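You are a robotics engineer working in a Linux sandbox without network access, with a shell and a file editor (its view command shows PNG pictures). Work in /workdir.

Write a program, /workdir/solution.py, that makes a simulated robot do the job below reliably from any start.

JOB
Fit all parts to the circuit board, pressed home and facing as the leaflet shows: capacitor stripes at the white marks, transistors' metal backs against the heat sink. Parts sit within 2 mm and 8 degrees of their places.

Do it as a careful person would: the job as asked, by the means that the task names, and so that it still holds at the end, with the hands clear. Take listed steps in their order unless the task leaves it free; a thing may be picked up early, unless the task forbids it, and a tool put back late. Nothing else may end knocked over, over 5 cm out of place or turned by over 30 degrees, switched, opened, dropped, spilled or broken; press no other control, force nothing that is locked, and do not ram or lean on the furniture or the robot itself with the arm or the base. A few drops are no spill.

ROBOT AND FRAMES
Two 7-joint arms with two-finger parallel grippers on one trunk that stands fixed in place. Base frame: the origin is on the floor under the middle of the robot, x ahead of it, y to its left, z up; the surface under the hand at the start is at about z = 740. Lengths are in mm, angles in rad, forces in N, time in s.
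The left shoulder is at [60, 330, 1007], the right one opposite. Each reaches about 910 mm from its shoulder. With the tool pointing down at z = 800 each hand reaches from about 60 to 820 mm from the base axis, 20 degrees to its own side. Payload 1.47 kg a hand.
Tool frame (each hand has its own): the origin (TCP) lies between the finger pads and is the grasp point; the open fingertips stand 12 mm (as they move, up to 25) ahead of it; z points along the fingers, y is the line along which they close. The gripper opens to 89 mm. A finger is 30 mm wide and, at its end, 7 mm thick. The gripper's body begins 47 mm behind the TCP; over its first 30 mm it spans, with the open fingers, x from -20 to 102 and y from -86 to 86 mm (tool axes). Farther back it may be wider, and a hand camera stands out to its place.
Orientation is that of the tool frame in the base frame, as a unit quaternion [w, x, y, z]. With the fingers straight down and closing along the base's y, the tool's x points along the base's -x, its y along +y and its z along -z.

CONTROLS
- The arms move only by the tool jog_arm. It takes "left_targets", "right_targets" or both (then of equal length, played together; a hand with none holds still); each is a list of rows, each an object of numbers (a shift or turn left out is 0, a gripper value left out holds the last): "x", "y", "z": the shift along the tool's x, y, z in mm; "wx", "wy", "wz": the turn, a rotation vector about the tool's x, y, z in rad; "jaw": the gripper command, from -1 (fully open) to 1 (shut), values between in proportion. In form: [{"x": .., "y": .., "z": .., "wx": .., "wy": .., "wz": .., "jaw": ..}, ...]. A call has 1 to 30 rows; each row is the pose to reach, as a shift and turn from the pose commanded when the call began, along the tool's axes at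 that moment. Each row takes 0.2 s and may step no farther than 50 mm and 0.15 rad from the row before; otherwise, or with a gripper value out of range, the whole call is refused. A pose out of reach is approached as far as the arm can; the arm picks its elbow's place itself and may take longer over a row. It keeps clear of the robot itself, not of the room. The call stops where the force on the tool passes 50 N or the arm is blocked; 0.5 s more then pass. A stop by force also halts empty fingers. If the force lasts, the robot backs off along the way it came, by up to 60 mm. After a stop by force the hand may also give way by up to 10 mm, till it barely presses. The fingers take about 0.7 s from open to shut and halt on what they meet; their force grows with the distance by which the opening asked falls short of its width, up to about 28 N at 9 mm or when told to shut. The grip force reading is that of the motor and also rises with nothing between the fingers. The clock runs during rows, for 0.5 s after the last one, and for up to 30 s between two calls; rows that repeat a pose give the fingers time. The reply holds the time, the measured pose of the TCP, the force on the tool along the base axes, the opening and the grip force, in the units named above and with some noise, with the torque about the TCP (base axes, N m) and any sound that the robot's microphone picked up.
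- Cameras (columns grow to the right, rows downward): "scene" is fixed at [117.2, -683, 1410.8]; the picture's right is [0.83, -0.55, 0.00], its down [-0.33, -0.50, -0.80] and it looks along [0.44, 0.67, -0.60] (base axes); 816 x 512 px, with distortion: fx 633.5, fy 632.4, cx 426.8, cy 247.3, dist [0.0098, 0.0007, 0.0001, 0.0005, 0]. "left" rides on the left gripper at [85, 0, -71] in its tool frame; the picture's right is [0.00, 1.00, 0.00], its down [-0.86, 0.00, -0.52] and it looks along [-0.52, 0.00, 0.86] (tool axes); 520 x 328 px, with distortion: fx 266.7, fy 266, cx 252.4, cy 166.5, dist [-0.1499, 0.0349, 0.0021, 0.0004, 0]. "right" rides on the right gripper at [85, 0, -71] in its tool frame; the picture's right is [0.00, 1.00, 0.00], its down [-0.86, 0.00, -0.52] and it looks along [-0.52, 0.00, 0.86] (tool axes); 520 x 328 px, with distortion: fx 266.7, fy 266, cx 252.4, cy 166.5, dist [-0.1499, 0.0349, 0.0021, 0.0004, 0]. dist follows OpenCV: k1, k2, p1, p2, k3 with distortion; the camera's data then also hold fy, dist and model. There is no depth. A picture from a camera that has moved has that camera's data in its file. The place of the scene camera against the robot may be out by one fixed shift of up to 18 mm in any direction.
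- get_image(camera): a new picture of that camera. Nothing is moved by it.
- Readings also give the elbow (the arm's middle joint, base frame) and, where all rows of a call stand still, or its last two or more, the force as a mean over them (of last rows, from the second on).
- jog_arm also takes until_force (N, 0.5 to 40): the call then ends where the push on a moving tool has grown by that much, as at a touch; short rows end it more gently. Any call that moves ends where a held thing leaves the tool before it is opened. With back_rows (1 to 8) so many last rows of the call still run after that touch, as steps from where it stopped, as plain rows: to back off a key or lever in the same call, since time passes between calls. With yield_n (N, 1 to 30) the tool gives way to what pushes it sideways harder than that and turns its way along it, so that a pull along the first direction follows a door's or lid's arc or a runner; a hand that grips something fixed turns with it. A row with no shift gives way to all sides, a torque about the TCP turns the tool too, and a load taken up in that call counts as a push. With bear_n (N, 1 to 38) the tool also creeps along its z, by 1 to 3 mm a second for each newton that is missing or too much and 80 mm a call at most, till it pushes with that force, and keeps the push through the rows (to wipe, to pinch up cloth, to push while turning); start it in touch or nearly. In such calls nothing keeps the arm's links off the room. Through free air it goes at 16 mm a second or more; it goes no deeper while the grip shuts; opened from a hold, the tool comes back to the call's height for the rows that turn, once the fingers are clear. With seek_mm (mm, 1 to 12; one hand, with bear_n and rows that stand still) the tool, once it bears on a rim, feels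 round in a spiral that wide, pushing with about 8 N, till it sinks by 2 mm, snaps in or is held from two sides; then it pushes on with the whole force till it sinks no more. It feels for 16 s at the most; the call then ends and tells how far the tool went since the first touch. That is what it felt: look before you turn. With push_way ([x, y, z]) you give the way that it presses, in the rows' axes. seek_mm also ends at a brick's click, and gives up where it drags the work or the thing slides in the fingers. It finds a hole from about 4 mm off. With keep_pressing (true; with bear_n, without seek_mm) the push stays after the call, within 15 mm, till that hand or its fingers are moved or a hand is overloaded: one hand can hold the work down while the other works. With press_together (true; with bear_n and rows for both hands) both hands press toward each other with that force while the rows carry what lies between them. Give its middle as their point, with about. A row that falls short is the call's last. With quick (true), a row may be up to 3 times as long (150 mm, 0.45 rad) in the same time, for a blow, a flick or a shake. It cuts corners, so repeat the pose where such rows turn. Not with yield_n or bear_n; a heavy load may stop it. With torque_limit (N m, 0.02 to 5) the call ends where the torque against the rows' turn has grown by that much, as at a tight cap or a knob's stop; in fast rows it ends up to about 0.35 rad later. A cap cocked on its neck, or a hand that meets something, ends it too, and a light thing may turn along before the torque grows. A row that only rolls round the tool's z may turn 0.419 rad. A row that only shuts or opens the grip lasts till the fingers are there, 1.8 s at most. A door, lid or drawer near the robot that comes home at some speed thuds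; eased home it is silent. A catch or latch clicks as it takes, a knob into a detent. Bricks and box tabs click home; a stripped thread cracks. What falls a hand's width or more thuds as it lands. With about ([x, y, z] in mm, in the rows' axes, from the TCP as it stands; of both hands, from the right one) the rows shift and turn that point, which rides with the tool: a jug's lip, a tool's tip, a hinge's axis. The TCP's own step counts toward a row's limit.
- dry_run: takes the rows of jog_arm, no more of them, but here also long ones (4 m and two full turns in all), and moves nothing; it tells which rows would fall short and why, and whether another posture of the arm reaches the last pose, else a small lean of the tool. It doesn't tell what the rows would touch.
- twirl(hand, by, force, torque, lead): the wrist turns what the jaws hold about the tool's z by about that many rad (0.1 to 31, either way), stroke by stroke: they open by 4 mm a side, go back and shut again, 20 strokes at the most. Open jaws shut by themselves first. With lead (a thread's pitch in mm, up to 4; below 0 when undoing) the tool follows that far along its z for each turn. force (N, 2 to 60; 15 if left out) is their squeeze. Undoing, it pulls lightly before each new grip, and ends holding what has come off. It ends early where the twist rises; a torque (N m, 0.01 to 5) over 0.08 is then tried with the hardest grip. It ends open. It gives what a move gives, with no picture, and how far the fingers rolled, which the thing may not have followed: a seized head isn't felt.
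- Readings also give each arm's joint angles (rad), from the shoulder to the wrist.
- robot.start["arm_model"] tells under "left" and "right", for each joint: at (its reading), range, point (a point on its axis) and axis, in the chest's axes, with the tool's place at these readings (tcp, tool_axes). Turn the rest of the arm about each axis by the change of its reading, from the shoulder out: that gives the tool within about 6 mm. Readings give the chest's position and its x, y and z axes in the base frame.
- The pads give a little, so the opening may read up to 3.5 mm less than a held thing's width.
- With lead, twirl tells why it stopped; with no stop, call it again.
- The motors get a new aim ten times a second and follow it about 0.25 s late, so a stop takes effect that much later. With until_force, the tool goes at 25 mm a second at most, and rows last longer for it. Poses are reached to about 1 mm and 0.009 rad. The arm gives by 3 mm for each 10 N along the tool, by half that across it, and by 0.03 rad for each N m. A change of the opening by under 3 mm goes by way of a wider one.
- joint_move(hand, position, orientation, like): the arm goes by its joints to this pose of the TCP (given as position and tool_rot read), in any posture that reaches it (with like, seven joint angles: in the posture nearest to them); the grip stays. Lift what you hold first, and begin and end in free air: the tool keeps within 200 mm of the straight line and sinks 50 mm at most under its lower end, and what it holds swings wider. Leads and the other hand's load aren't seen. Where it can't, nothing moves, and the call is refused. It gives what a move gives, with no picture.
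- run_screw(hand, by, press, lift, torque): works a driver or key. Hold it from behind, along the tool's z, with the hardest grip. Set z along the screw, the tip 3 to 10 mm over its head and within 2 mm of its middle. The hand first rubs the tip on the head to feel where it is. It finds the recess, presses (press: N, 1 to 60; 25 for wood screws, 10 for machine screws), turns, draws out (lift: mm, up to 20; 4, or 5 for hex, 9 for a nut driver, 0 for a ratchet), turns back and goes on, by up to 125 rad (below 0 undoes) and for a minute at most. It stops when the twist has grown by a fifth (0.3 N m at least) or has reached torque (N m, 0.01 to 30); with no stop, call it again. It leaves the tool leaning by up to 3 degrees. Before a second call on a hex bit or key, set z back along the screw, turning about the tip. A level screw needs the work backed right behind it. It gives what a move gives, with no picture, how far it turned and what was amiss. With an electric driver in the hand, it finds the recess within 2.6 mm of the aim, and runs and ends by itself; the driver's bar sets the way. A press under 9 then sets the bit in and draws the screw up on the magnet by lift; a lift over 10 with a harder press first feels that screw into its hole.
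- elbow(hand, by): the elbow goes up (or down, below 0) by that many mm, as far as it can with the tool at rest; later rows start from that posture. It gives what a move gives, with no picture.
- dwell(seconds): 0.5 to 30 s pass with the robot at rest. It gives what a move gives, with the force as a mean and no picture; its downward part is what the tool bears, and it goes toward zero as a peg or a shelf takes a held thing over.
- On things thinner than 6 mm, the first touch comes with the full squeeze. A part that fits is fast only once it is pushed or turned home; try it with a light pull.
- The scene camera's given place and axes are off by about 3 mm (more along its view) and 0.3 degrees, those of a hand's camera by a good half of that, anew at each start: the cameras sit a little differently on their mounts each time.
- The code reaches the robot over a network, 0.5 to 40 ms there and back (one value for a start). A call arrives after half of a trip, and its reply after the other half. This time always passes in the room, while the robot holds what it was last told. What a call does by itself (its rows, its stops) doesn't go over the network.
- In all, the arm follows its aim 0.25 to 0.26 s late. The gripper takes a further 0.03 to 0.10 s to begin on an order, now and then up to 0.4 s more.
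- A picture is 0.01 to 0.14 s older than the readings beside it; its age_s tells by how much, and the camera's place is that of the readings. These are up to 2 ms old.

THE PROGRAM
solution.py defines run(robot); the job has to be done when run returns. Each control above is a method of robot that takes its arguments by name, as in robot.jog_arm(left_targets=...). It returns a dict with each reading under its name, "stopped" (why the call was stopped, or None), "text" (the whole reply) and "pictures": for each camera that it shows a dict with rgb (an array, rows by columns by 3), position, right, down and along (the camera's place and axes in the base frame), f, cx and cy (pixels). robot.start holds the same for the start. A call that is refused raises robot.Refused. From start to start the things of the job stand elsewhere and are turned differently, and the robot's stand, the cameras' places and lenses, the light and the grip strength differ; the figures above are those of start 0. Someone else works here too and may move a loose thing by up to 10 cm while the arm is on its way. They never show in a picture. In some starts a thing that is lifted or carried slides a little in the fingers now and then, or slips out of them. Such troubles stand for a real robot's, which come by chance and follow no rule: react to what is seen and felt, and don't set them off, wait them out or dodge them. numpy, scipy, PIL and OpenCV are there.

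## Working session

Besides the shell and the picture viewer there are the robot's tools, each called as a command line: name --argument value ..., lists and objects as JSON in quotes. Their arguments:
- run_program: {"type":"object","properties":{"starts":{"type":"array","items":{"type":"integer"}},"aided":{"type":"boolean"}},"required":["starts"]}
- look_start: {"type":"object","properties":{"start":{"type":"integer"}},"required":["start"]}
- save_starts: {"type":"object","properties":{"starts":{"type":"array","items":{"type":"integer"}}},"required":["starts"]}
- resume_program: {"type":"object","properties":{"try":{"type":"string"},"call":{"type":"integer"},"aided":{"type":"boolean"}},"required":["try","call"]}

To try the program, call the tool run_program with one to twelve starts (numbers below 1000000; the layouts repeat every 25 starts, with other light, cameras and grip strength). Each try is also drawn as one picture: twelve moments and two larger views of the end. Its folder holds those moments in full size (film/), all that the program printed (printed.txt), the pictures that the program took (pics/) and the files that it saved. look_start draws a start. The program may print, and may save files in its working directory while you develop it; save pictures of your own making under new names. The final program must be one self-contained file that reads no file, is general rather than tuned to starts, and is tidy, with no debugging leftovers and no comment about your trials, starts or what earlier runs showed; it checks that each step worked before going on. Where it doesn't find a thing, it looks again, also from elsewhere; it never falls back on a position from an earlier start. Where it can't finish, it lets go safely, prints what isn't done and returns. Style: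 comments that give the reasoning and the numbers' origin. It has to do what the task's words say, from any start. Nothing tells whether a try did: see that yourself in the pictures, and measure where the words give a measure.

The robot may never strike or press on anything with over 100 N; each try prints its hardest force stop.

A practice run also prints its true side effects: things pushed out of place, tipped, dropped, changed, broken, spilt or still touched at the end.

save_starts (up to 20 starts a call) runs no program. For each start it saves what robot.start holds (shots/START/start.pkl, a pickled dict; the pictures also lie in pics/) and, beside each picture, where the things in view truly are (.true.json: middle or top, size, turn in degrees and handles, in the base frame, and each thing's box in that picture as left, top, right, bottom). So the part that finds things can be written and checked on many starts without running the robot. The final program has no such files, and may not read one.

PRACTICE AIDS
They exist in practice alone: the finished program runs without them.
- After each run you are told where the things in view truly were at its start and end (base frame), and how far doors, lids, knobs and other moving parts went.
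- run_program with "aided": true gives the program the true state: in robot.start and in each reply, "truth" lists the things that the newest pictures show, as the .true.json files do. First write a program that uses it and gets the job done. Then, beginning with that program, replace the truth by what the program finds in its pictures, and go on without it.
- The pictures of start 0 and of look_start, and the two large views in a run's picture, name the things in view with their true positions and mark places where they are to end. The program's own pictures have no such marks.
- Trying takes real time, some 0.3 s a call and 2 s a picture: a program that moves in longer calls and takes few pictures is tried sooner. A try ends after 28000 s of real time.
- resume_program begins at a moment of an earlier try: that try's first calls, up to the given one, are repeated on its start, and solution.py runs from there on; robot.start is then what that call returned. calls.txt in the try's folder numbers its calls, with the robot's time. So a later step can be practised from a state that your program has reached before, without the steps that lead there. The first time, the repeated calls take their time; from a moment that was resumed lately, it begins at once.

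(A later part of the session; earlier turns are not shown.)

```bash
cd /workdir; cat src/m4*.py
```

```text
# ---------------------------------------------------------------- fitting models to pictures

# How each material looks, fitted to pictures of parts in known poses; all in hundredths.
# First how often it shows fine bright detail. Then its colours in light, in shade and where
# it mirrors the bench, each as: share, the three colour features, the spread in brightness
# and the spread in the other two.
COLOURS = {
    UNKNOWN: (30, "60 480 3 -3 50 10, 40 440 0 -10 80 70"),
    FINGER: (10, "100 370 2 0 35 8"),
    WOOD: (4, "89 464 19 -30 26 5, 9 389 20 -29 29 6, 2 372 29 -46 31 7"),
    MAT: (4, "94 462 -20 13 24 4, 4 384 -19 13 23 6, 2 413 -4 8 46 7"),
    FOAM: (4, "92 495 35 5 20 4, 4 455 35 6 35 4, 4 426 35 6 24 4"),
    PCB: (16, "50 425 -74 -46 20 9, 30 443 -49 -36 25 8, 20 487 -20 -20 32 10"),
    STEEL: (4, "90 501 0 -2 34 5, 7 466 -12 0 21 10, 4 406 -40 -26 41 17"),
    BLACK: (14, "46 397 5 -2 39 7, 23 394 30 4 57 7, 15 363 18 -16 38 18, 10 376 -16 11 38 6, 6 392 -44 -40 42 13"),
    METAL: (31, "72 459 37 3 21 4, 18 456 -7 -9 36 11, 8 429 -40 -30 31 13, 2 392 42 4 18 5"),
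    WHITE: (29, "72 497 2 1 30 6, 28 441 11 -7 27 17"),
    BLUE: (14, "32 416 -8 43 27 9, 31 426 7 23 45 13, 30 415 -25 56 21 8, 8 423 15 -9 35 8"),
    GREEN: (22, "50 447 -70 -50 25 7, 28 392 -51 -33 34 19, 22 480 -46 -36 21 8"),
    RED: (14, "49 376 89 10 30 7, 30 403 69 6 38 8, 21 445 36 -6 36 13"),
    YELLOW: (17, "53 479 15 -118 21 10, 26 480 14 -77 36 10, 21 498 4 -27 51 12"),
    ORANGE: (14, "47 454 55 -57 24 8, 30 443 63 -84 24 9, 23 474 31 -22 51 14"),
    COPPER: (61, "60 434 33 -64 28 14, 27 376 52 -72 35 22, 12 408 20 -19 41 16"),
    GOLD: (17, "50 441 27 -77 26 9, 37 434 41 -50 31 16, 9 400 39 -106 19 7, 3 529 11 -48 25 10"),
    FINS: (86, "35 450 23 -61 28 8, 30 348 44 -123 24 14, 25 396 34 -85 28 11, 11 430 29 -40 69 18"),
    PRINT: (89, "91 458 1 -3 43 4, 9 384 13 -19 33 6"),
    PIN: (50, "56 487 1 -4 40 7, 24 427 1 -10 36 26, 21 461 10 -15 26 7"),
}
DETAIL = np.float32([COLOURS[stuff][0] / 100 for stuff in sorted(COLOURS)])
COLOUR_LOW, COLOUR_STEP, COLOUR_BINS = np.array([2.3, -1.6, -2.4]), np.array([0.15, 0.05, 0.05]), (23, 68, 76)


def colour_tables():
    """For each material, how likely each bin of colour features is."""
    f = COLOUR_LOW + COLOUR_STEP * (np.indices(COLOUR_BINS).reshape(3, -1).T + 0.5)
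    tables = np.zeros((len(COLOURS), len(f)), np.float32)
    for stuff, (_, rows) in COLOURS.items():
        for share, *mean, shade, hue in np.array([row.split() for row in rows.split(",")], float) / 100:
            tables[stuff] += share / (shade * hue ** 2) * np.exp(-(((f - mean) / (shade, hue, hue)) ** 2).sum(1) / 2)
    return tables


LIKELIHOOD = colour_tables()


class View:
    """A picture round one place, as an ideal camera aimed at it would see it.

    boxes are the known things, which hide a part or are its background. Poses are reckoned
    in frame; for a part in the fingers that is the holder's tool frame.
    """

    def __init__(self, picture, centre, radius, boxes, frame=np.eye(4), zoom=1.25, other_arm=False):
        eye = picture.eye
        place, distance = eye[:3, 3], norm(centre - eye[:3, 3])
        camera = pose(facing(centre - place, eye[:3, 0]), place)
        self.camera = inv(frame) @ camera
        self.drift = frame[:3, :3].T * other_arm  # how an error between the arms' frames would move it
        self.focal = zoom * picture.shot["f"]
        self.half = int(self.focal * min(1.0, radius / distance))
        steps = np.arange(-self.half, self.half + 1) / self.focal
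        rays = unit(level_grid(Z, steps, steps))
        slant, rays = np.float32(rays[..., 2]), np.float32(rays @ camera[:3, :3].T)
        rgb, inside = picture.sample(place + rays)
        self.rgb = cv2.GaussianBlur(np.float32(rgb), (0, 0), 0.6)
        self.features = colour_features(rgb) - picture.arm.balance
        bins = ((self.features - COLOUR_LOW) / COLOUR_STEP).astype(int)
        self.bins = np.ravel_multi_index(bins.reshape(-1, 3).T, COLOUR_BINS, mode="clip")
        # Bright detail under 4.5 mm wide: print, fins and pins. Steps between plain areas don't count.
        size = 2 * int(2.25 * self.focal / distance + 0.5) + 1
        fine = cv2.morphologyEx(cv2.GaussianBlur(np.float32(self.features[..., 0]), (0, 0), 0.6),
                                cv2.MORPH_TOPHAT, np.ones((size, size), np.uint8))
        self.detail = np.clip(cv2.dilate(fine, np.ones((3, 3), np.uint8)).ravel() / 0.2 - 0.5, 0, 1)
        # One ray serves four pixels, to save time.
        reach, stuff = (a.reshape(self.half + 1, -1).repeat(2, 0).repeat(2, 1)[1:, 1:]
                        for a in cast(place, rays[::2, ::2].reshape(-1, 3), [*picture.hands, *boxes]))
        self.depth, self.stuff = reach * slant * inside, stuff.ravel()
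        self.nearest = cv2.erode(self.depth, np.ones((5, 5), np.uint8))
        # The sides and feet of the bench's steps lie in deep shade, so black means nothing there.
        points = (place + rays * reach[..., None]).reshape(-1, 3)
        crevice = support(points, RIMS) > points[:, 2] + 1
        self.background = (0.75 * self.likelihood(self.stuff) + crevice * self.likelihood(BLACK) + 0.002
                           + 0.25 * self.likelihood(np.c_[[UNKNOWN, WOOD, MAT, FOAM]]).mean(0))
        self.cache = {}

    def likelihood(self, stuff):
        return LIKELIHOOD[stuff, self.bins] * (1 - DETAIL[stuff] + (2 * DETAIL[stuff] - 1) * self.detail)

    def evidence(self, kind):
        """Per material and pixel, the log odds of the part against the background (about -3 to 3)."""
        if kind not in self.cache:
            own = self.likelihood(np.c_[kind.materials])
            self.cache = {kind: np.float32(np.log(own / (self.background + 0.05 * own.sum(0)) + 0.04))}
        return self.cache[kind]

    def project(self, points, T):
        """Columns, rows and depths of a part's points, for a pose or a stack of poses."""
        M = np.float32(inv(self.camera) @ T)
        c = M[..., :3, :3] @ np.float32(points.T) + M[..., :3, 3:]
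        scale = self.focal / np.maximum(c[..., 2, :], 1)
        return c[..., 0, :] * scale + self.half, c[..., 1, :] * scale + self.half, c[..., 2, :]

    def pixel(self, u, v):
        size = 2 * self.half + 1
        return np.clip(v + 0.5, 0, size - 1).astype(np.int32) * size + np.clip(u + 0.5, 0, size - 1).astype(np.int32)

    def eye_from(self, T):
        """The camera's place in the part's frame."""
        return ((self.camera[:3, 3] - T[..., :3, 3])[..., None, :] @ T[..., :3, :3])[..., 0, :]


def quick_scores(kind, T, views):
    """For a stack of poses, the colour evidence summed over the area that the part would cover."""
    total = np.zeros(len(T))
    for view, k in itertools.product(views, range(0, len(T), 400)):
        some = T[k:k + 400]
        u, v, depth = view.project(kind.points[kind.few], some)
        at = view.pixel(u, v)
        odds = view.evidence(kind).ravel()[at + kind.layers[kind.few] * view.depth.size]
        areas = kind.few_areas[((view.eye_from(some) - kind.middle) @ AROUND.T).argmax(1)]
        total[k:k + 400] += (odds * areas * (depth < view.depth.ravel()[at] + 3)).sum(1)
    return total / len(views)


def jiggle(kind, T, by_mm, by_rad):
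    """The poses, each shifted and turned about the part's middle at random."""
    middle = apply(T, kind.middle)
    spin = RANDOM.normal(0, by_rad, middle.shape)
    spin[:, [0, 2]] *= min(1, 25 / kind.radius)  # a long part's ends would swing far
    R = T[:, :3, :3] @ turn(spin)
    return pose(R, middle + RANDOM.normal(0, by_mm, middle.shape) - R @ kind.middle)


def climb(kind, T, score, schedule):
    """Improves each pose by random steps; schedule rows are (poses kept, step in mm, step in rad)."""
    value = score(T)
    for keep, by_mm, by_rad in schedule:
        order = np.argsort(-value)[:keep]
        T, value = T[order], value[order]
        trial = jiggle(kind, np.repeat(T, 16, 0), by_mm, by_rad).reshape(len(T), 16, 4, 4)
        values = score(trial.reshape(-1, 4, 4)).reshape(len(T), 16)
        better = np.flatnonzero(values.max(1) > value)
        T[better], value[better] = trial[better, values[better].argmax(1)], values[better].max(1)
    return T[np.argsort(-value)]


def difference(kind, A, B):
    """How far the part's corners lie apart at most between two poses that look different."""
    return min(norm(apply(A, kind.corners) - apply(B @ W, kind.corners), axis=1).max() for W in kind.ways)


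def visible_edges(kind, T, view):
    """The rows of kind.edges that show in a view: outlines, and creases of over 20 degrees."""
    eye = view.eye_from(T)
    e = kind.edges
    to = eye - e[:, :3]
    a, b = (to * e[:, 6:9]).sum(1) > 0, (to * e[:, 9:12]).sum(1) > 0
    e = e[(a != b) | (a & b & ((e[:, 6:9] * e[:, 9:12]).sum(1) < 0.94))]
    u, v, depth = view.project(e[:, :3], T)
    e = e[depth < view.nearest.ravel()[view.pixel(u, v)] + 2.5]
    return e[~kind.hidden(e[:, :3], eye)]


def match_edges(edges, T, view, reach):
    """Looks across each edge for a step in colour within reach pixels.

    Returns the points, the way across, how far that way the step lies (mm), how clear it
    is (0 to 1) and the size of a pixel there.
    """
    points = apply(T, edges[:, :3])
    across = unit(np.cross(edges[:, 3:6] @ T[:3, :3].T, points - view.camera[:3, 3]))
    flat = (across @ view.camera[:3, :3])[:, :2]
    n = unit(flat)
    d, line = np.arange(-reach - 1.5, reach + 1.51, 0.5), 0
    for along in (-0.68, 0.68, 0):  # on the heat sink these lie a third of a fin apart, which evens the fins out
        u, v, depth = view.project(edges[:, :3] + along * edges[:, 3:6] * edges[:, 12:], T)
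        line += cv2.remap(view.rgb, np.float32(u[:, None] + d * n[:, :1]), np.float32(v[:, None] + d * n[:, 1:]),
                          cv2.INTER_LINEAR, borderMode=cv2.BORDER_REPLICATE) / 3
    step = norm(line[:, 4:] - line[:, :-4], axis=2)
    contrast = (step / (norm(line[:, 4:] + line[:, :-4], axis=2) / 2 + 60))[:, 1:-1]
    before, here, after = step[:, :-2], step[:, 1:-1], step[:, 2:]
    offset = d[3:-3] + 0.25 * (after - before) / np.maximum(2 * here - before - after, 1e-6)
    clear = contrast ** 2 / (contrast ** 2 + 0.1 ** 2) * (here >= before) * (here > after)
    k = np.arange(len(edges)), (clear * np.exp(-(d[3:-3] / reach) ** 2)).argmax(1)
    size = depth / view.focal * norm(flat, axis=1)
    return points, across, np.clip(offset[k], -reach - 1, reach + 1) * size, clear[k], size


def refine(kind, T, views, reaches=(4, 3, 3, 2, 2, 2), prior=None):
    """Moves a pose till the model's edges lie on the pictures' edges.

    The unknowns are a shift, a turn about the middle, and an offset between the arms' frames,
    which is seen where the holder has turned between pictures. prior(T) may add weighted
    errors that should be 0. Returns the pose and the views, moved by that offset.
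    """
    views, drift = [copy.copy(v) for v in views], np.zeros(3)
    for k, reach in enumerate(reaches):
        if k % 3 == 0:
            edges = [visible_edges(kind, T, v) for v in views]
        middle = apply(T, kind.middle)

        def moved(x):
            return shift(middle + x[:3]) @ pose(turn(x[3:6])) @ shift(-middle) @ T

        H = np.diag([0.3] * 3 + [30.0] * 3 + [1.0] * 3)  # damping; the arms' frames agree to about 1 mm
        g = np.r_[np.zeros(6), -drift]
        for view, e in zip(views, edges):
            if len(e):
                points, across, miss, clear, size = match_edges(e, T, view, reach)
                J = np.c_[across, np.cross(points - middle, across), -across @ view.drift]
                w = 1.5 * e[:, 12] * clear / (1 + (miss / (0.4 * reach * size)) ** 2)
                H += J.T @ (J * w[:, None])
                g += J.T @ (w * miss)
        if prior:
            r = prior(T)
            J = np.array([(prior(moved(1e-4 * e)) - r) / 1e-4 for e in np.eye(9)]).T
            H, g = H + J.T @ J, g - J.T @ r
        x = np.linalg.solve(H, g)
        T, drift = moved(x), drift + x[6:]
        for view in views:
            view.camera = shift(view.drift @ x[6:]) @ view.camera
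    return T, views


class Fit:
    """A pose and how well the pictures bear it out.

    colour: the mean log odds over the area in sight. outline: the share of edges that are found.
    """

    def __init__(self, kind, T, views):
        self.pose, self.views = T, views
        odds, area, found, length = np.zeros((4, len(views)))
        for i, view in enumerate(views):
            eye = view.eye_from(T)
            w = kind.areas * (unit(eye - kind.points) * kind.normals).sum(1)
            u, v, depth = view.project(kind.points, T)
            at = view.pixel(u, v)
            k = np.flatnonzero((w > 0) & (depth < view.depth.ravel()[at] + 1.5))
            k = k[~kind.hidden(kind.points[k], eye)]
            odds[i], area[i] = view.evidence(kind)[kind.layers[k], at[k]] @ w[k], w[k].sum()
            e = visible_edges(kind, T, view)
            if len(e):
                _, _, miss, clear, size = match_edges(e, T, view, 2)
                found[i], length[i] = e[:, 12] @ (clear * np.exp(-(miss / size / 1.3) ** 2)), e[:, 12].sum()
        self.colours = odds / (area + 20)
        self.colour, self.outline = odds.sum() / (area.sum() + 20), found.sum() / (length.sum() + 10)
        self.quality = min(self.colour / (0.6 if kind.stuff == BLACK else 1.3), self.outline / 0.35)
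        self.score = (odds.sum() + 4 * (found.sum() - 0.3 * length.sum())) / len(views)


def best_fit(kind, T, views, doubt, prior=None):
    """The best pose near one of these, or one of its lookalikes; it also tells its lead over the others.

    doubt(T) tells how unlikely poses are of themselves, as a share of the part's area.
    """
    fits = []

    def score(S):
        return quick_scores(kind, S, views) - kind.areas.sum() * doubt(S)

    def judge(S, views):
        fit = Fit(kind, S, views)
        fit.score -= kind.areas.sum() * doubt(S[None])[0]
        return fit

    def consider(poses, count):
        starts = []
        for S in poses:
            if len(starts) < count and all(difference(kind, S, other) > 3 for other in starts + [f.pose for f in fits]):
                starts.append(S)
        fits.extend(judge(*refine(kind, S, views, prior=prior)) for S in starts)
        return max(fits, key=lambda f: f.score)

    best = consider(climb(kind, T, score, [(60, 3, 0.2), (40, 2.5, 0.15), (30, 2, 0.12), (20, 1.5, 0.1),
                                           (16, 1, 0.07), (12, 1, 0.06), (8, 0.7, 0.04)]), 4)
    best = consider(climb(kind, best.pose @ kind.lookalikes, score, [(24, 1, 0.05), (12, 0.7, 0.04)]), 3)
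    # Turned about where it is, the body scores the same, so that pins and marks alone decide.
    alike = best.pose @ kind.lookalikes
    fits += [judge(S, best.views) for S in alike[np.argsort(-score(alike))[:5]]]
    best = judge(*refine(kind, max(fits, key=lambda f: f.score).pose, views, prior=prior))
    best.lead = min([best.score - f.score for f in fits if difference(kind, f.pose, best.pose) > 8] + [np.inf])
    return best


def fit_on_bench(kind, centre, views, spread, seeds=()):
    """Fits a part that rests on the bench near centre."""
    outer = kind.points[kind.few[::3]]

    def doubt(T):
        # Nothing floats, and nothing sinks in but pins, into the foam or the board.
        points = apply(T, outer)
        floor = support(points)
        over = points[..., 2] - floor
        sunk = np.where((outer[:, 2] < 0) & (floor > MAT_TOP), 0, -over).max(1)
        return 0.05 * np.maximum(sunk - 2, 0) + 0.01 * np.maximum(over.min(1) - 3, 0)

    # Most parts rest on a face; some lean on an edge of the tray or of a foam pad.
    level = (turn(rad(np.arange(0, 90, 10))[:, None] * Z)[:, None] @ CUBE_TURNS).reshape(-1, 3, 3)
    R = np.r_[level, level, level, Rotation.random(600, RANDOM).as_matrix()]
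    if kind.radius > 50:  # the heat sink does not stand on end
        R = np.tile(R[abs(R[:, 2, 1]) < 0.3], (3, 1, 1))
    T = jiggle(kind, pose(R, centre - R @ kind.middle), spread, 0.05)
    return best_fit(kind, np.concatenate([T] + [np.repeat(S[None], 3, 0) for S in seeds]), views, doubt)


def colour_votes(kinds, pictures, boxes):
    """Places above the bench, and for each kind how clearly the pictures show its main colour there."""
    grid = level_grid((0, 0, 0), np.arange(-220, 320, 4.0), np.arange(-540, 540, 4.0)).reshape(-1, 3)
    grid = np.concatenate([grid + (support(grid) + height)[:, None] * Z for height in (4, 11, 18, 24)])
    total, count = np.full((len(kinds), len(grid)), -0.75), 0.5  # what no picture shows is not likely
    for picture in pictures:
        view = View(picture, apply(picture.eye, 300 * Z), np.inf, boxes, zoom=0.9)
        u, v, depth = view.project(grid, np.eye(4))
        at = view.pixel(u, v)
        weight = (1 < depth) * (depth < view.nearest.ravel()[at] + 3) * np.minimum(1, 330 / abs(depth)) ** 3
        count = count + weight
        # The fingers, the leaflet's drawings and the room have all sorts of colours.
        gaudy = np.isin(view.stuff, (UNKNOWN, FINGER, WHITE))
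        for row, kind in zip(total, kinds):
            size = int(view.focal / 300 * kind.boxes[0, 3, :3].prod() ** (1 / 3))  # the part's core, from 300 mm
            odds = np.where(gaudy, -1.5, view.evidence(kind)[kind.main]).reshape(view.depth.shape)
            row += weight * cv2.blur(odds, (size, size)).ravel()[at]
    return grid, total / count


def best_views(pictures, place, radius, boxes, count=4):
    """Views of a place from those pictures that show it largest and from the most different sides."""
    pictures = [p for p in pictures if p.in_sight(place + 12 * AROUND[100::10], boxes).mean() > 0.6]
    rays = np.array([place - p.eye[:3, 3] for p in pictures]).reshape(-1, 3)
    chosen = spread_out(unit(rays), norm(rays, axis=1) / 80, count, enough=0.6)
    return [View(pictures[k], place, radius, boxes) for k in sorted(set(chosen))]


def locate(kind, place, pictures, boxes, spread=3.0, seeds=()):
    """The best fit of a part that rests near a place, or None where no picture shows the place."""
    fit = None
    for _ in range(3):
        views = best_views(pictures, place, kind.radius + 14 + 2 * spread, boxes)
        if not views:
            break
        fit = fit_on_bench(kind, place, views, spread, seeds)
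        moved, place, seeds = norm(apply(fit.pose, kind.middle) - place), apply(fit.pose, kind.middle), [fit.pose]
        if moved < 12 or fit.quality < 0.4:  # else the views may have cut the part off
            break
    return fit


def find_parts(wanted, pictures, boxes):
    """Parts in pictures of the bench, as many as wanted gives for each kind; boxes are the known things.

    The kinds that are hardest to mistake go first; what they cover is then accounted for.
    """
    found = []

    def accept(kind, fit):
        known = np.concatenate([boxes] + [part.boxes() for part in found])
        if sum(part.kind is kind for part in found) < wanted[kind] and gaps(placed(fit.pose, kind.boxes[:1])[None], known) > -6:
            found.append(Part(kind, fit.pose))
            found[-1].fit = fit

    for colours in ((FINS, BLUE, GREEN), (YELLOW, ORANGE, RED, COPPER), (BLACK,)):
        kinds = sorted((k for k in wanted if wanted[k] and k.stuff in colours),
                       key=lambda k: (colours.index(k.stuff), -k.radius))
        grid, votes = colour_votes(kinds, pictures if kinds else [], np.concatenate([boxes] + [p.boxes() for p in found]))
        for kind, value in zip(kinds, votes):
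            doubtful = []
            for _ in range(wanted[kind] + 4):
                for part in found:
                    near = np.flatnonzero(value > -1.3)
                    off = abs(apply(inv(part.pose), grid[near]) - part.kind.middle) - part.kind.boxes[0, 3, :3]
                    value[near[off.max(1) < 4]] = -np.inf
                place = grid[value.argmax()]
                if sum(part.kind is kind for part in found) == wanted[kind] or value.max() < -1.3:
                    break
                value[norm(grid - place, axis=1) < 18] = -np.inf
                fit = locate(kind, place, pictures, np.concatenate([boxes] + [p.boxes() for p in found]), kind.radius / 5)
                if fit and fit.quality > 1.2:
                    accept(kind, fit)
                elif fit and fit.quality > 0.8:
                    doubtful.append(fit)
            for fit in sorted(doubtful, key=lambda f: -f.quality):
                accept(kind, fit)
    return found
```

```bash
cd /workdir; cat src/m5*.py src/m6*.py
```

```text
# ---------------------------------------------------------------- hands and arms

OPEN = 89.0  # the widest opening, from the task
CAMERA = np.array([85.0, 0, -71])  # its place and view in the tool frame, from the task
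CAMERA_VIEW = unit([-0.5165, 0, 0.8563])
PAD_HALF = 15.5  # half a finger's width
GIVE = 0.3  # by so much the opening reads less than what is held
FINGER_BOXES = 8  # so many of the hand's boxes are fingers and their links


def tip(width):
    """How far the fingertips stand ahead of the TCP: they swing on links 55 mm long."""
    return np.sqrt(55.0 ** 2 - (35.5 - (OPEN - np.minimum(width, OPEN)) / 2) ** 2) - 30


def hand_boxes(width, opened=None):
    """The hand in its tool frame; with opened, all that the fingers sweep between the two."""
    inner, outer, end = width / 2, (opened or width) / 2, tip(width)
    back = tip(opened or width) - 41
    fingers = [box((-x, x), (s * a, s * b), z, FINGER) for x, a, b, z in (
        (PAD_HALF, inner, outer + 6.5, (back, end)),  # pad
        (8.5, inner + 6.5, outer + 14, (back, end - 8)),  # rib
        (14, inner, outer + 32, (back - 13, end - 41)),  # knuckle
        (14, 0, max(57, outer + 45), (-70, back - 13))) for s in (1, -1)]
    return np.array(fingers + [
        box((-26, 34), (-54, 54), (-80, -42)), box((-38, 40), (-54, 54), (-155, -70)),  # body
        box((-58, -30), (-25, 25), (-122, -80)),  # plug
        box((72, 113), (-16, 16), (-100, -62), FINGER), box((30, 95), (-8, 8), (-145, -88), FINGER),  # camera
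        box((-46, 46), (-46, 46), (-300, -150))])  # wrist


def downward_turns(leans, step):
    """Tool rotations that lean from straight down by these degrees to eight sides, each rolled all round."""
    tilts = [rad(a) * compass(t) for a in leans for t in (rad(np.arange(0, 360, 45)) if a else [0])]
    return (turn(tilts)[:, None] @ turn(rad(np.arange(0, 360, step))[:, None] * Z) @ DOWN).reshape(-1, 3, 3)


def limb(a, b, radius):
    """Boxes round the stretches from a to b."""
    T = pose(facing(b - a, Z + 0.01 * X), (a + b) / 2)
    T[:, 3, :2], T[:, 3, 2], T[:, 3, 3] = radius, norm(b - a, axis=1) / 2 + 0.7 * radius, UNKNOWN
    return T


class Arm:
    """One arm: its kinematics, what it holds and its ways of moving."""

    def __init__(self, cell, side):
        self.cell, self.side = cell, side
        self.sign = 1 if side == "left" else -1
        self.other = None
        self.held = None  # the part in the fingers
        self.grip = None  # its pose in the tool frame
        self.held_width = 0.0  # the opening read when it was taken
        self.parked = False
        self.balance = np.zeros(3)  # its camera's colour cast
        self.model = cell.robot.start["arm_model"][side]
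        self.zero, self.range = np.array(self.model["at"]), np.array(self.model["range"])
        self.set_frames(shift((0, 0, TABLE_HEIGHT - TABLE)), np.eye(4))

    def set_frames(self, base, mount):
        """base: the board's pose in this arm's readings; mount: the camera's true pose against its given one."""
        self.base, self.mount = base, mount
        start, m = self.cell.robot.start, self.model
        chest = inv(base) @ pose(np.array(start["chest axes"]).T, start["chest position"])
        self.points = apply(chest, m["point"])
        self.axes = unit(np.array(m["axis"]) @ chest[:3, :3].T)
        K = np.cross(np.eye(3), self.axes[:, None])
        self.rodrigues = np.stack([np.broadcast_to(np.eye(3), K.shape), K, K @ K], 1).reshape(7, 3, 9)
        self.tool_at_zero = chest @ pose(Rotation.from_matrix(np.array(m["tool_axes"]).T).as_matrix(), m["tcp"])
        self.shoulder = self.points[1]

    def reading(self, name):
        return self.cell.readings[f"{self.side}_{name}"]

    @property
    def tool(self):
        w, *xyz = self.reading("tool_rot")
        return inv(self.base) @ pose(Rotation.from_quat([*xyz, w]).as_matrix(), self.reading("position"))

    @property
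    def width(self):
        return self.reading("gripper_width")

    @property
    def joints(self):
        return np.array(self.reading("joint angles"))

    def forward(self, q):
        """Tool poses, and the joints' points and axes, for a stack of joint angles."""
        d = (q - self.zero).T
        turns = (np.stack([np.ones_like(d), np.sin(d), 1 - np.cos(d)], -1) @ self.rodrigues).reshape(7, len(q), 3, 3)
        for j in range(1, 7):
            turns[j] = turns[j - 1] @ turns[j]
        # A joint's own turn leaves its point and its axis where they are.
        axes, links = ((turns.reshape(7, 3 * len(q), 3) @ v[..., None]).reshape(7, len(q), 3) for v in (
            self.axes, np.diff(self.points, axis=0, append=self.tool_at_zero[None, :3, 3])))
        ends = self.points[0] + np.cumsum(links, 0)
        return pose(turns[6] @ self.tool_at_zero[:3, :3], ends[6]), (ends - links).swapaxes(0, 1), axes.swapaxes(0, 1)

    def solve(self, T, rounds=22):
        """Joint angles for tool poses, elbow up, and how awkward they are (inf: out of reach).

        Damped least squares. The spare freedom keeps the arm in one upright plane, except
        where the upper arm leans back: then it leans straight back, not out toward the wall.
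        """
        wrist = apply(T, (0, 0, -250)) - self.shoulder
        q = np.tile([0, 0.2, 0, 1.3, 0, 1.0, 0], (len(T), 1))
        heading = np.arctan2(wrist[:, 1], wrist[:, 0])
        q[:, 0] = heading * self.axes[0, 2]
        cost = np.full(len(T), np.inf)
        live = np.flatnonzero(norm(wrist, axis=1) < 760)
        if not len(live):
            return q, cost
        goal, a = T[live], q[live]
        now, _, axes = self.forward(a)
        roll = now[:, :3, :3].swapaxes(1, 2) @ goal[:, :3, :3]
        a[:, 6] += (np.arctan2(roll[:, 1, 0] - roll[:, 0, 1], roll[:, 0, 0] + roll[:, 1, 1])
                    * (axes[:, 6] * now[:, :3, 2]).sum(1))
        for k in range(rounds):
            now, points, axes = self.forward(a)
            error = np.c_[(goal - now)[:, :3, 3] / 300,
                          cross(now[:, :3, :3].swapaxes(1, 2), goal[:, :3, :3].swapaxes(1, 2)).sum(1) / 2]
            Jt = np.concatenate([cross(axes, now[:, None, :3, 3] - points) / 300, axes], 2)
            J = Jt.swapaxes(1, 2)
            wish = np.zeros_like(a)
            if k < rounds - 4:
                back = np.clip((0.15 - a[:, 1]) / 0.4, 0, 1) * (heading[live] * self.sign < 0)
                wish[:, 0], wish[:, 2] = -0.6 * back * a[:, 0], -0.6 * (1 - back) * a[:, 2]
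            step = wish + (Jt @ np.linalg.solve(J @ Jt + 1e-3 * np.eye(6),
                                                error[..., None] - J @ wish[..., None]))[..., 0]
            a += step * np.minimum(1, 0.6 / (abs(step).max(1, keepdims=True) + 1e-9))
            a[:, :6] = np.clip(a[:, :6], self.range[:6, 0] + 0.1, self.range[:6, 1] - 0.1)
        a[:, 6] = (a[:, 6] + np.pi) % (2 * np.pi) - np.pi
        # The elbow is all but straight at 0.65, the wrist's axes line up at 0, the roll ends at 3.05.
        good = ((norm(error, axis=1) < 0.004) & (angle(inv(now) @ goal) < 0.1)
                & (a[:, 3] > 0.68) & (abs(a[:, 6]) < 2.92))
        awkward = (3 * np.maximum(0, 0.95 - a[:, 3]) + 4 * np.maximum(0, 0.4 - abs(a[:, 5]))
                   + np.maximum(0, abs(a[:, 6]) - 2.5) + 0.5 * np.maximum(0, abs(a[:, 4]) - 1.6)
                   + 2 * np.maximum(0, a[:, 5] - 2.4) + 4 * np.maximum(0, a[:, 3] - 2.7))
        q[live], cost[live] = a, np.where(good, awkward, np.inf)
        return q, cost

    def links(self, q):
        """Boxes round the upper arm, the elbow, the forearm and the wrist's motor."""
        _, p, axes = self.forward(q)
        along = axes[:, 4] * np.sign(((p[:, 4] - p[:, 3]) * axes[:, 4]).sum(1, keepdims=True))
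        bend = p[:, 4] - 340 * along
        return np.stack([limb(p[:, 1], p[:, 2], 62), limb(bend, p[:, 4], 50),
                         limb(p[:, 3] - 85 * axes[:, 3], p[:, 3] + 85 * axes[:, 3], 50),
                         limb(p[:, 4] - 35 * axes[:, 5], p[:, 4] + 35 * axes[:, 5], 48)], 1)

    def load(self):
        """The hand and what it holds, in the tool frame."""
        boxes = hand_boxes(self.width)
        return np.concatenate([boxes, placed(self.grip, self.held.kind.boxes)]) if self.held else boxes

    def body(self, q, T=None, load=None):
        """All boxes of the arm in these postures."""
        T = self.forward(q)[0] if T is None else T
        return np.concatenate([placed(T, self.load() if load is None else load), self.links(q)], 1)

    def body_now(self):
        return self.body(self.joints[None], self.tool[None])[0]

    def lost_hold(self):
        return self.width < 0.5 * self.held_width - 0.3

    def photograph(self):
        return Picture(self.cell.robot.get_image(camera=self.side)["pictures"][self.side], self)

    def jog(self, rows, **guards):
        self.parked &= all(set(row) == {"jaw"} for row in rows)
        return self.cell.command("jog_arm", **{f"{self.side}_targets": rows}, **guards)

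    def set_width(self, width):
        if width < OPEN or self.width < OPEN - 3:
            self.jog([{"jaw": float(np.clip(1 - 2 * width / OPEN, -1, 1))}])

    def slide(self, T, step=25.0, rest=1, **guards):
        """Goes straight to a pose by steps of so many mm a row; returns why it stopped early, or None."""
        D = inv(self.tool) @ T
        whole = np.r_[D[:3, 3], Rotation.from_matrix(D[:3, :3]).as_rotvec()]
        n = int(np.clip(np.ceil(max(norm(whole[:3]) / step, norm(whole[3:]) / 0.12)), 1, 30 - rest))
        rows = [dict(zip(("x", "y", "z", "wx", "wy", "wz"), map(float, whole * min(1, (k + 1) / n))))
                for k in range(n + rest)]
        return self.jog(rows, **guards)["stopped"]

    def nudge(self, by, **options):
        """Slides by a shift along the board's axes."""
        return self.slide(shift(by) @ self.tool, **options)

    def path_is_free(self, a, b, obstacles, margin):
        """Whether the joints may go evenly from a to b, also by joint_move's own limits."""
        s = np.linspace(0, 1, 6 + int(8 * abs(a - b).max()))[:, None]
        q = a + s * (b - a)
        T = self.forward(q)[0]
        p = T[:, :3, 3]
        if norm(p - p[0] - s * (p[-1] - p[0]), axis=1).max() > 180 or p[:, 2].min() < p[[0, -1], 2].min() - 40:
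            return False
        body = self.body(q, T)
        for boxes in obstacles:  # it keeps the margin, or draws away where an end of the path is nearer
            room = gaps(body, boxes)
            ends = np.where(s[:, 0] < 0.5, room[0], room[-1])
            if (room < np.minimum(margin, ends - 2 + 2 * margin * np.minimum(s, 1 - s)[:, 0])).any():
                return False
        return True

    def way_points(self, T):
        """Where the hand is, T, and poses to go by: at rest, and above, behind and all round these two."""
        ends = np.array([self.tool, T])
        inward = unit((self.shoulder - ends[:, :3, 3]) * (1, 1, 0))
        aside = shift(RANDOM.normal((-20, 30 * self.sign, 50), 50, (7, 1, 3))) @ ends
        return np.concatenate([ends, [self.rest_pose(), self.rest_pose(True)], shift(110 * Z + 60 * inward) @ ends,
                               ends @ shift(-70 * Z), *aside])

    def travel(self, T, margins=(20, 20, 9)):
        """Goes to a pose through free air, by the quickest chain of way points that is clear."""
        stops, obstacles = self.way_points(T), (self.cell.things(), self.cell.unexplored, self.other.body_now())
        q, awkward = self.solve(stops)
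        if np.isinf(awkward[1]):
            raise NoWay("a pose is out of reach")
        room = gaps(self.body(q, stops), np.concatenate(obstacles))
        q[0], awkward[0] = self.joints, 0
        awkward[2:][room[2:] < margins[0]] = np.inf
        if self.held:  # beyond the bench's edge, a part that slips would fall to the floor
            awkward += 4 * (stops[:, 0, 3] < -180)
        # A leg takes a second, and another for each rad. Legs are checked only as they are needed.
        times, clear, at = 1 + abs(q[:, None] - q).max(2) + (awkward[:, None] + awkward) / 2, set(), 0
        while at != 1:
            onward, way = dijkstra(times, indices=1, return_predecessors=True)[1], [at]
            while way[-1] not in (1, -9999):
                way.append(onward[way[-1]])
            if way[-1] != 1:
                if len(margins) == 1:
                    raise NoWay("no free way for the arm")
                return self.travel(T, margins[1:])
            for a, b in sorted(set(itertools.pairwise(way)) - clear, key=min):
                if not self.path_is_free(q[a], q[b], obstacles, margins[0]):
                    times[a, b] = times[b, a] = np.inf
                    break
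                clear.add((a, b))
            else:
                if self.swing(stops[way[1]], q[way[1]]):
                    at = way[1]
                else:
                    times[at, way[1]] = times[way[1], at] = np.inf

    def swing(self, T, q):
        """Goes by the joints to a pose and posture; False if the robot refuses.

        With a load, joint_move takes no turn of much over 2.5 rad, so long ways are cut up.
        """
        way = np.linspace(self.joints, q, 13)
        poses = self.forward(way)[0]
        turning = max(angle(inv(poses[:-1]) @ poses[1:]).sum(), abs(way[-1] - way[0]).max())
        legs = min(4, int(turning / 2.2) + 1) if self.held else 1
        poses[-1], self.parked = T, False
        for k in range(12 // legs, 13, 12 // legs):
            goal = self.base @ poses[k]
            *xyz, w = Rotation.from_matrix(goal[:3, :3]).as_quat()
            try:
                reply = self.cell.command("joint_move", hand=self.side, position=goal[:3, 3].tolist(),
                                          orientation=[float(c) for c in (w, *xyz)], like=way[k].tolist())
            except self.cell.robot.Refused:
                return False
            if reply["stopped"]:
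                raise Setback(f"the arm was stopped on its way: {reply['stopped']}")
        return True

    def roll_to(self, angle7):
        """Turns the last joint alone."""
        q = np.r_[self.joints[:6], angle7]
        now, then = self.forward(np.array([self.joints, q]))[0]
        if not self.swing(self.tool @ inv(now) @ then, q):
            raise NoWay("the wrist could not be turned")

    def rest_pose(self, ahead=False):
        """High up beside the arm's own shoulder, or ahead of it; the wrist's roll is in mid-range."""
        place = (400, self.sign * 270, 1020) if ahead else (300, self.sign * 380, 1020)
        return inv(self.base) @ pose(turn(np.pi * Z) @ DOWN, place)

    def draw_elbow_in(self):
        """Takes the posture that solve() prefers, with the tool where it is."""
        q, cost = self.solve(self.tool[None])
        q[0, 6] = np.clip(self.joints[6] + (q[0, 6] - self.joints[6] + np.pi) % (2 * np.pi) - np.pi, -2.9, 2.9)
        T = self.forward(q)[0][0]
        if norm(T[:3, 3] - self.tool[:3, 3]) < 20:
            self.swing(T, q[0])

    def park(self):
        if not self.parked:
            self.travel(self.rest_pose())
            self.parked = True

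    def viewpoints(self, target, distance, leans=(0, 20, 40)):
        """Reachable, free tool poses whose camera looks at target: poses, view directions, joints, costs."""
        R, obstacles = downward_turns(leans, 30), self.cell.obstacles()
        views = R @ CAMERA_VIEW
        T = pose(R, target - distance * views - R @ CAMERA)
        keep = (views[:, 2] < -0.6) & (gaps(placed(T, hand_boxes(OPEN)), obstacles) > 22)
        T, views = T[keep], views[keep]
        q, cost = self.solve(T)
        keep = np.isfinite(cost) & (gaps(self.links(q), obstacles) > 25)
        return T[keep], views[keep], q[keep], (cost + np.arccos(np.clip(-T[:, 2, 2], -1, 1)))[keep]

    def photograph_from(self, poses, q):
        """Pictures from these poses, always going on to the nearest one; unreachable ones are left out."""
        todo, pictures = list(range(len(poses))), []
        if todo:
            self.other.park()
            self.set_width(OPEN)
        while todo:
            k = min(todo, key=lambda k: abs(q[k] - self.joints).max())
            todo.remove(k)
            try:
                self.travel(poses[k])
            except Setback:
                continue
            pictures.append(self.photograph())
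        return pictures


# ---------------------------------------------------------------- the workplace

class Cell:
    """The robot, and all that is known about the things on the bench."""

    def __init__(self, robot):
        self.robot, self.readings = robot, robot.start
        self.left, self.right = self.arms = [Arm(self, "left"), Arm(self, "right")]
        self.left.other, self.right.other = self.right, self.left
        self.kinds, self.parts = kinds_in_order(), []
        self.snapped = False  # whether a part was heard to snap home
        self.bench = self.leaflet = np.zeros((0, 4, 4))
        # Where the hands don't go for lack of knowledge: at first, low over the bench and into its far half.
        self.unexplored = np.array([box((200, 1200), (-900, 900), (-90, 60)), box((660, 1200), (-900, 900), (0, 260))])

    def command(self, name, **arguments):
        self.readings = getattr(self.robot, name)(**arguments)
        self.snapped |= "snap" in self.readings["text"]
        return self.readings

    def fixed(self):
        """The bench, the leaflet and the scene camera."""
        camera = apply(inv(self.right.base), self.robot.start["pictures"]["scene"]["position"])
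        return np.concatenate([self.bench, self.leaflet, box(*(camera[:, None] + [-40, 40]))[None]])

    def things(self, but=None):
        """The boxes of all that stands on the bench."""
        held = [arm.held for arm in self.arms]
        return np.concatenate([self.fixed()] + [p.boxes() for p in self.parts if p is not but and p not in held])

    def obstacles(self):
        return np.concatenate([self.things(), self.unexplored])

    def loose(self, but):
        return np.concatenate([np.zeros((0, 4, 4))] + [p.boxes() for p in self.parts if not p.fitted and p is not but])

    def nearer_arm(self, point):
        return min(self.arms, key=lambda arm: norm(point - arm.shoulder))

    def find_board(self):
        """Looks from above till the board shows, and takes its frame for both arms."""
        for arm in self.arms:
            arm.draw_elbow_in()
        for x, y, lean in ((420, 0, -12), (420, -150, 0), (420, 150, 0), (330, 0, -25), (520, 0, -20)):
            arm = self.left if y > 0 else self.right
            # The camera is on the robot's side of the hand, so that it looks down and ahead.
            T = pose(turn(-rad(lean) * Y) @ DOWN, (x, y, 320))
            for picture in arm.photograph_from([T], arm.solve(T[None])[0]):
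                for board in rough_board_poses(picture)[:1]:
                    for a in self.arms:
                        a.set_frames(a.base @ board, a.mount)
                    self.bench = np.concatenate([BENCH, ROOM])
                    # The leaflet stands somewhere behind the tray.
                    behind = placed(shift((170, 0, TABLE)) @ pose(LEAFLET_LEAN), box((0, 200), (-630, 630), (0, 310))[None])
                    self.unexplored = np.concatenate([LOOSE_LAYER, behind])
                    return arm
        raise Setback("the circuit board was not found")

    def calibrate(self, arm):
        """Five views of the board with the wrist turned far apart fix the camera's place on the hand."""
        pictures, taken = [], []
        for count in (5, 3, 3):
            T, views, q, cost = arm.viewpoints(np.zeros(3), 215, (0, 15, 30))
            features = np.c_[T[:, :3, 0], 1.5 * views]
            k = spread_out(features, cost - 3 * views[:, 2] ** 2, count, taken, 2.0)
            taken += list(features[k])
            pictures += arm.photograph_from(T[k], q[k])
            if calibrate(arm, pictures) >= 4:
                return pictures
        raise Setback(f"the {arm.side} camera could not be calibrated on the board")

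    def overview(self, arm, scatter=0.0):
        """Pictures of the arm's half of the bench, each from another side than its neighbours."""
        poses, joints, taken = [], [], []
        for x, y in ((-130, 70), (-130, 230), (-120, 400), (20, 420), (-10, 300), (0, 170), (150, 70), (160, 230), (150, 390)):
            place = np.array([x, arm.sign * y, MAT_TOP]) + RANDOM.normal(0, scatter, 3) * (1, 1, 0)
            T, views, q, cost = arm.viewpoints(place, 250, (0, 20))
            for k in spread_out(views, cost - 3 * views[:, 2] ** 2 + RANDOM.normal(0, scatter / 60, len(T)), 1, taken[-2:], 0.6):
                poses.append(T[k])
                joints.append(q[k])
                taken.append(views[k])
        return arm.photograph_from(poses, joints)

    def survey(self):
        """Finds the board, the leaflet and the parts."""
        first, pictures = self.find_board(), []
        for arm in (first, first.other):
            pictures += self.calibrate(arm)[::3]
            own = self.overview(arm)
            arm.balance = colour_balance(own)
            pictures += own
        T, sureness = find_leaflet(pictures)
        if sureness > 0.5:
            self.leaflet, self.unexplored = placed(T, LEAFLET), LOOSE_LAYER
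        self.search(pictures)

    def search(self, pictures):
        """Looks in these pictures for the parts whose places are not known."""
        wanted = {kind: len(kind.homes) - sum(p.kind is kind for p in self.parts) for kind in self.kinds}
        self.parts += find_parts(wanted, pictures, self.things())

    def loose_parts(self, kind):
        """The parts of a kind that are still to be fitted; if none is known, the whole bench is searched."""
        for attempt in range(4):
            parts = [p for p in self.parts if p.kind is kind and not p.fitted]
            if parts:
                return parts
            if attempt == 1:  # it may have been taken for something else
                self.parts = [p for p in self.parts if p.fitted]
            if attempt < 3:
                self.search(self.overview(self.left, 35) + self.overview(self.right, 35))
        return []

    def close_pictures(self, place, radius, count=3):
        """Pictures of a place from different sides, as close as the open hand can safely come."""
        arm, pictures = self.nearer_arm(place), []
        for arm, distance in itertools.product((arm, arm.other), 165 + 0.65 * radius + np.array([0, 50])):
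            T, views, q, cost = arm.viewpoints(place, distance)
            others = self.things()
            others = others[norm(others[:, :3, 3] - place, axis=1) > 0.6 * radius]
            # Views that something stands in the way of cost more.
            cost += [3 * np.mean(cast(eye, unit(place + 8 * AROUND[100::20] - eye), others)[0] < distance - radius)
                     for eye in apply(T, CAMERA)]
            k = spread_out(views, cost + RANDOM.normal(0, 0.3, len(T)), count - len(pictures))
            pictures += arm.photograph_from(T[k], q[k])
            if len(pictures) == count:
                break
        return pictures

    def look_at(self, part):
        """Measures a loose part and its neighbours from close by. What is no longer there is forgotten."""
        pictures = self.close_pictures(part.middle, part.kind.radius)
        near = [p for p in self.parts if not p.fitted and p is not part
                and norm(p.middle - part.middle) < p.kind.radius + part.kind.radius + 30]
        for p in near + [part]:
            fit = locate(p.kind, p.middle, pictures, self.things(but=p), seeds=[p.pose])
            if fit and fit.quality > 0.8:
                p.pose = fit.pose
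            elif p is part:
                self.parts.remove(p)
        self.search(pictures)
        if part not in self.parts:
            raise Setback("it is not where it was seen")
```

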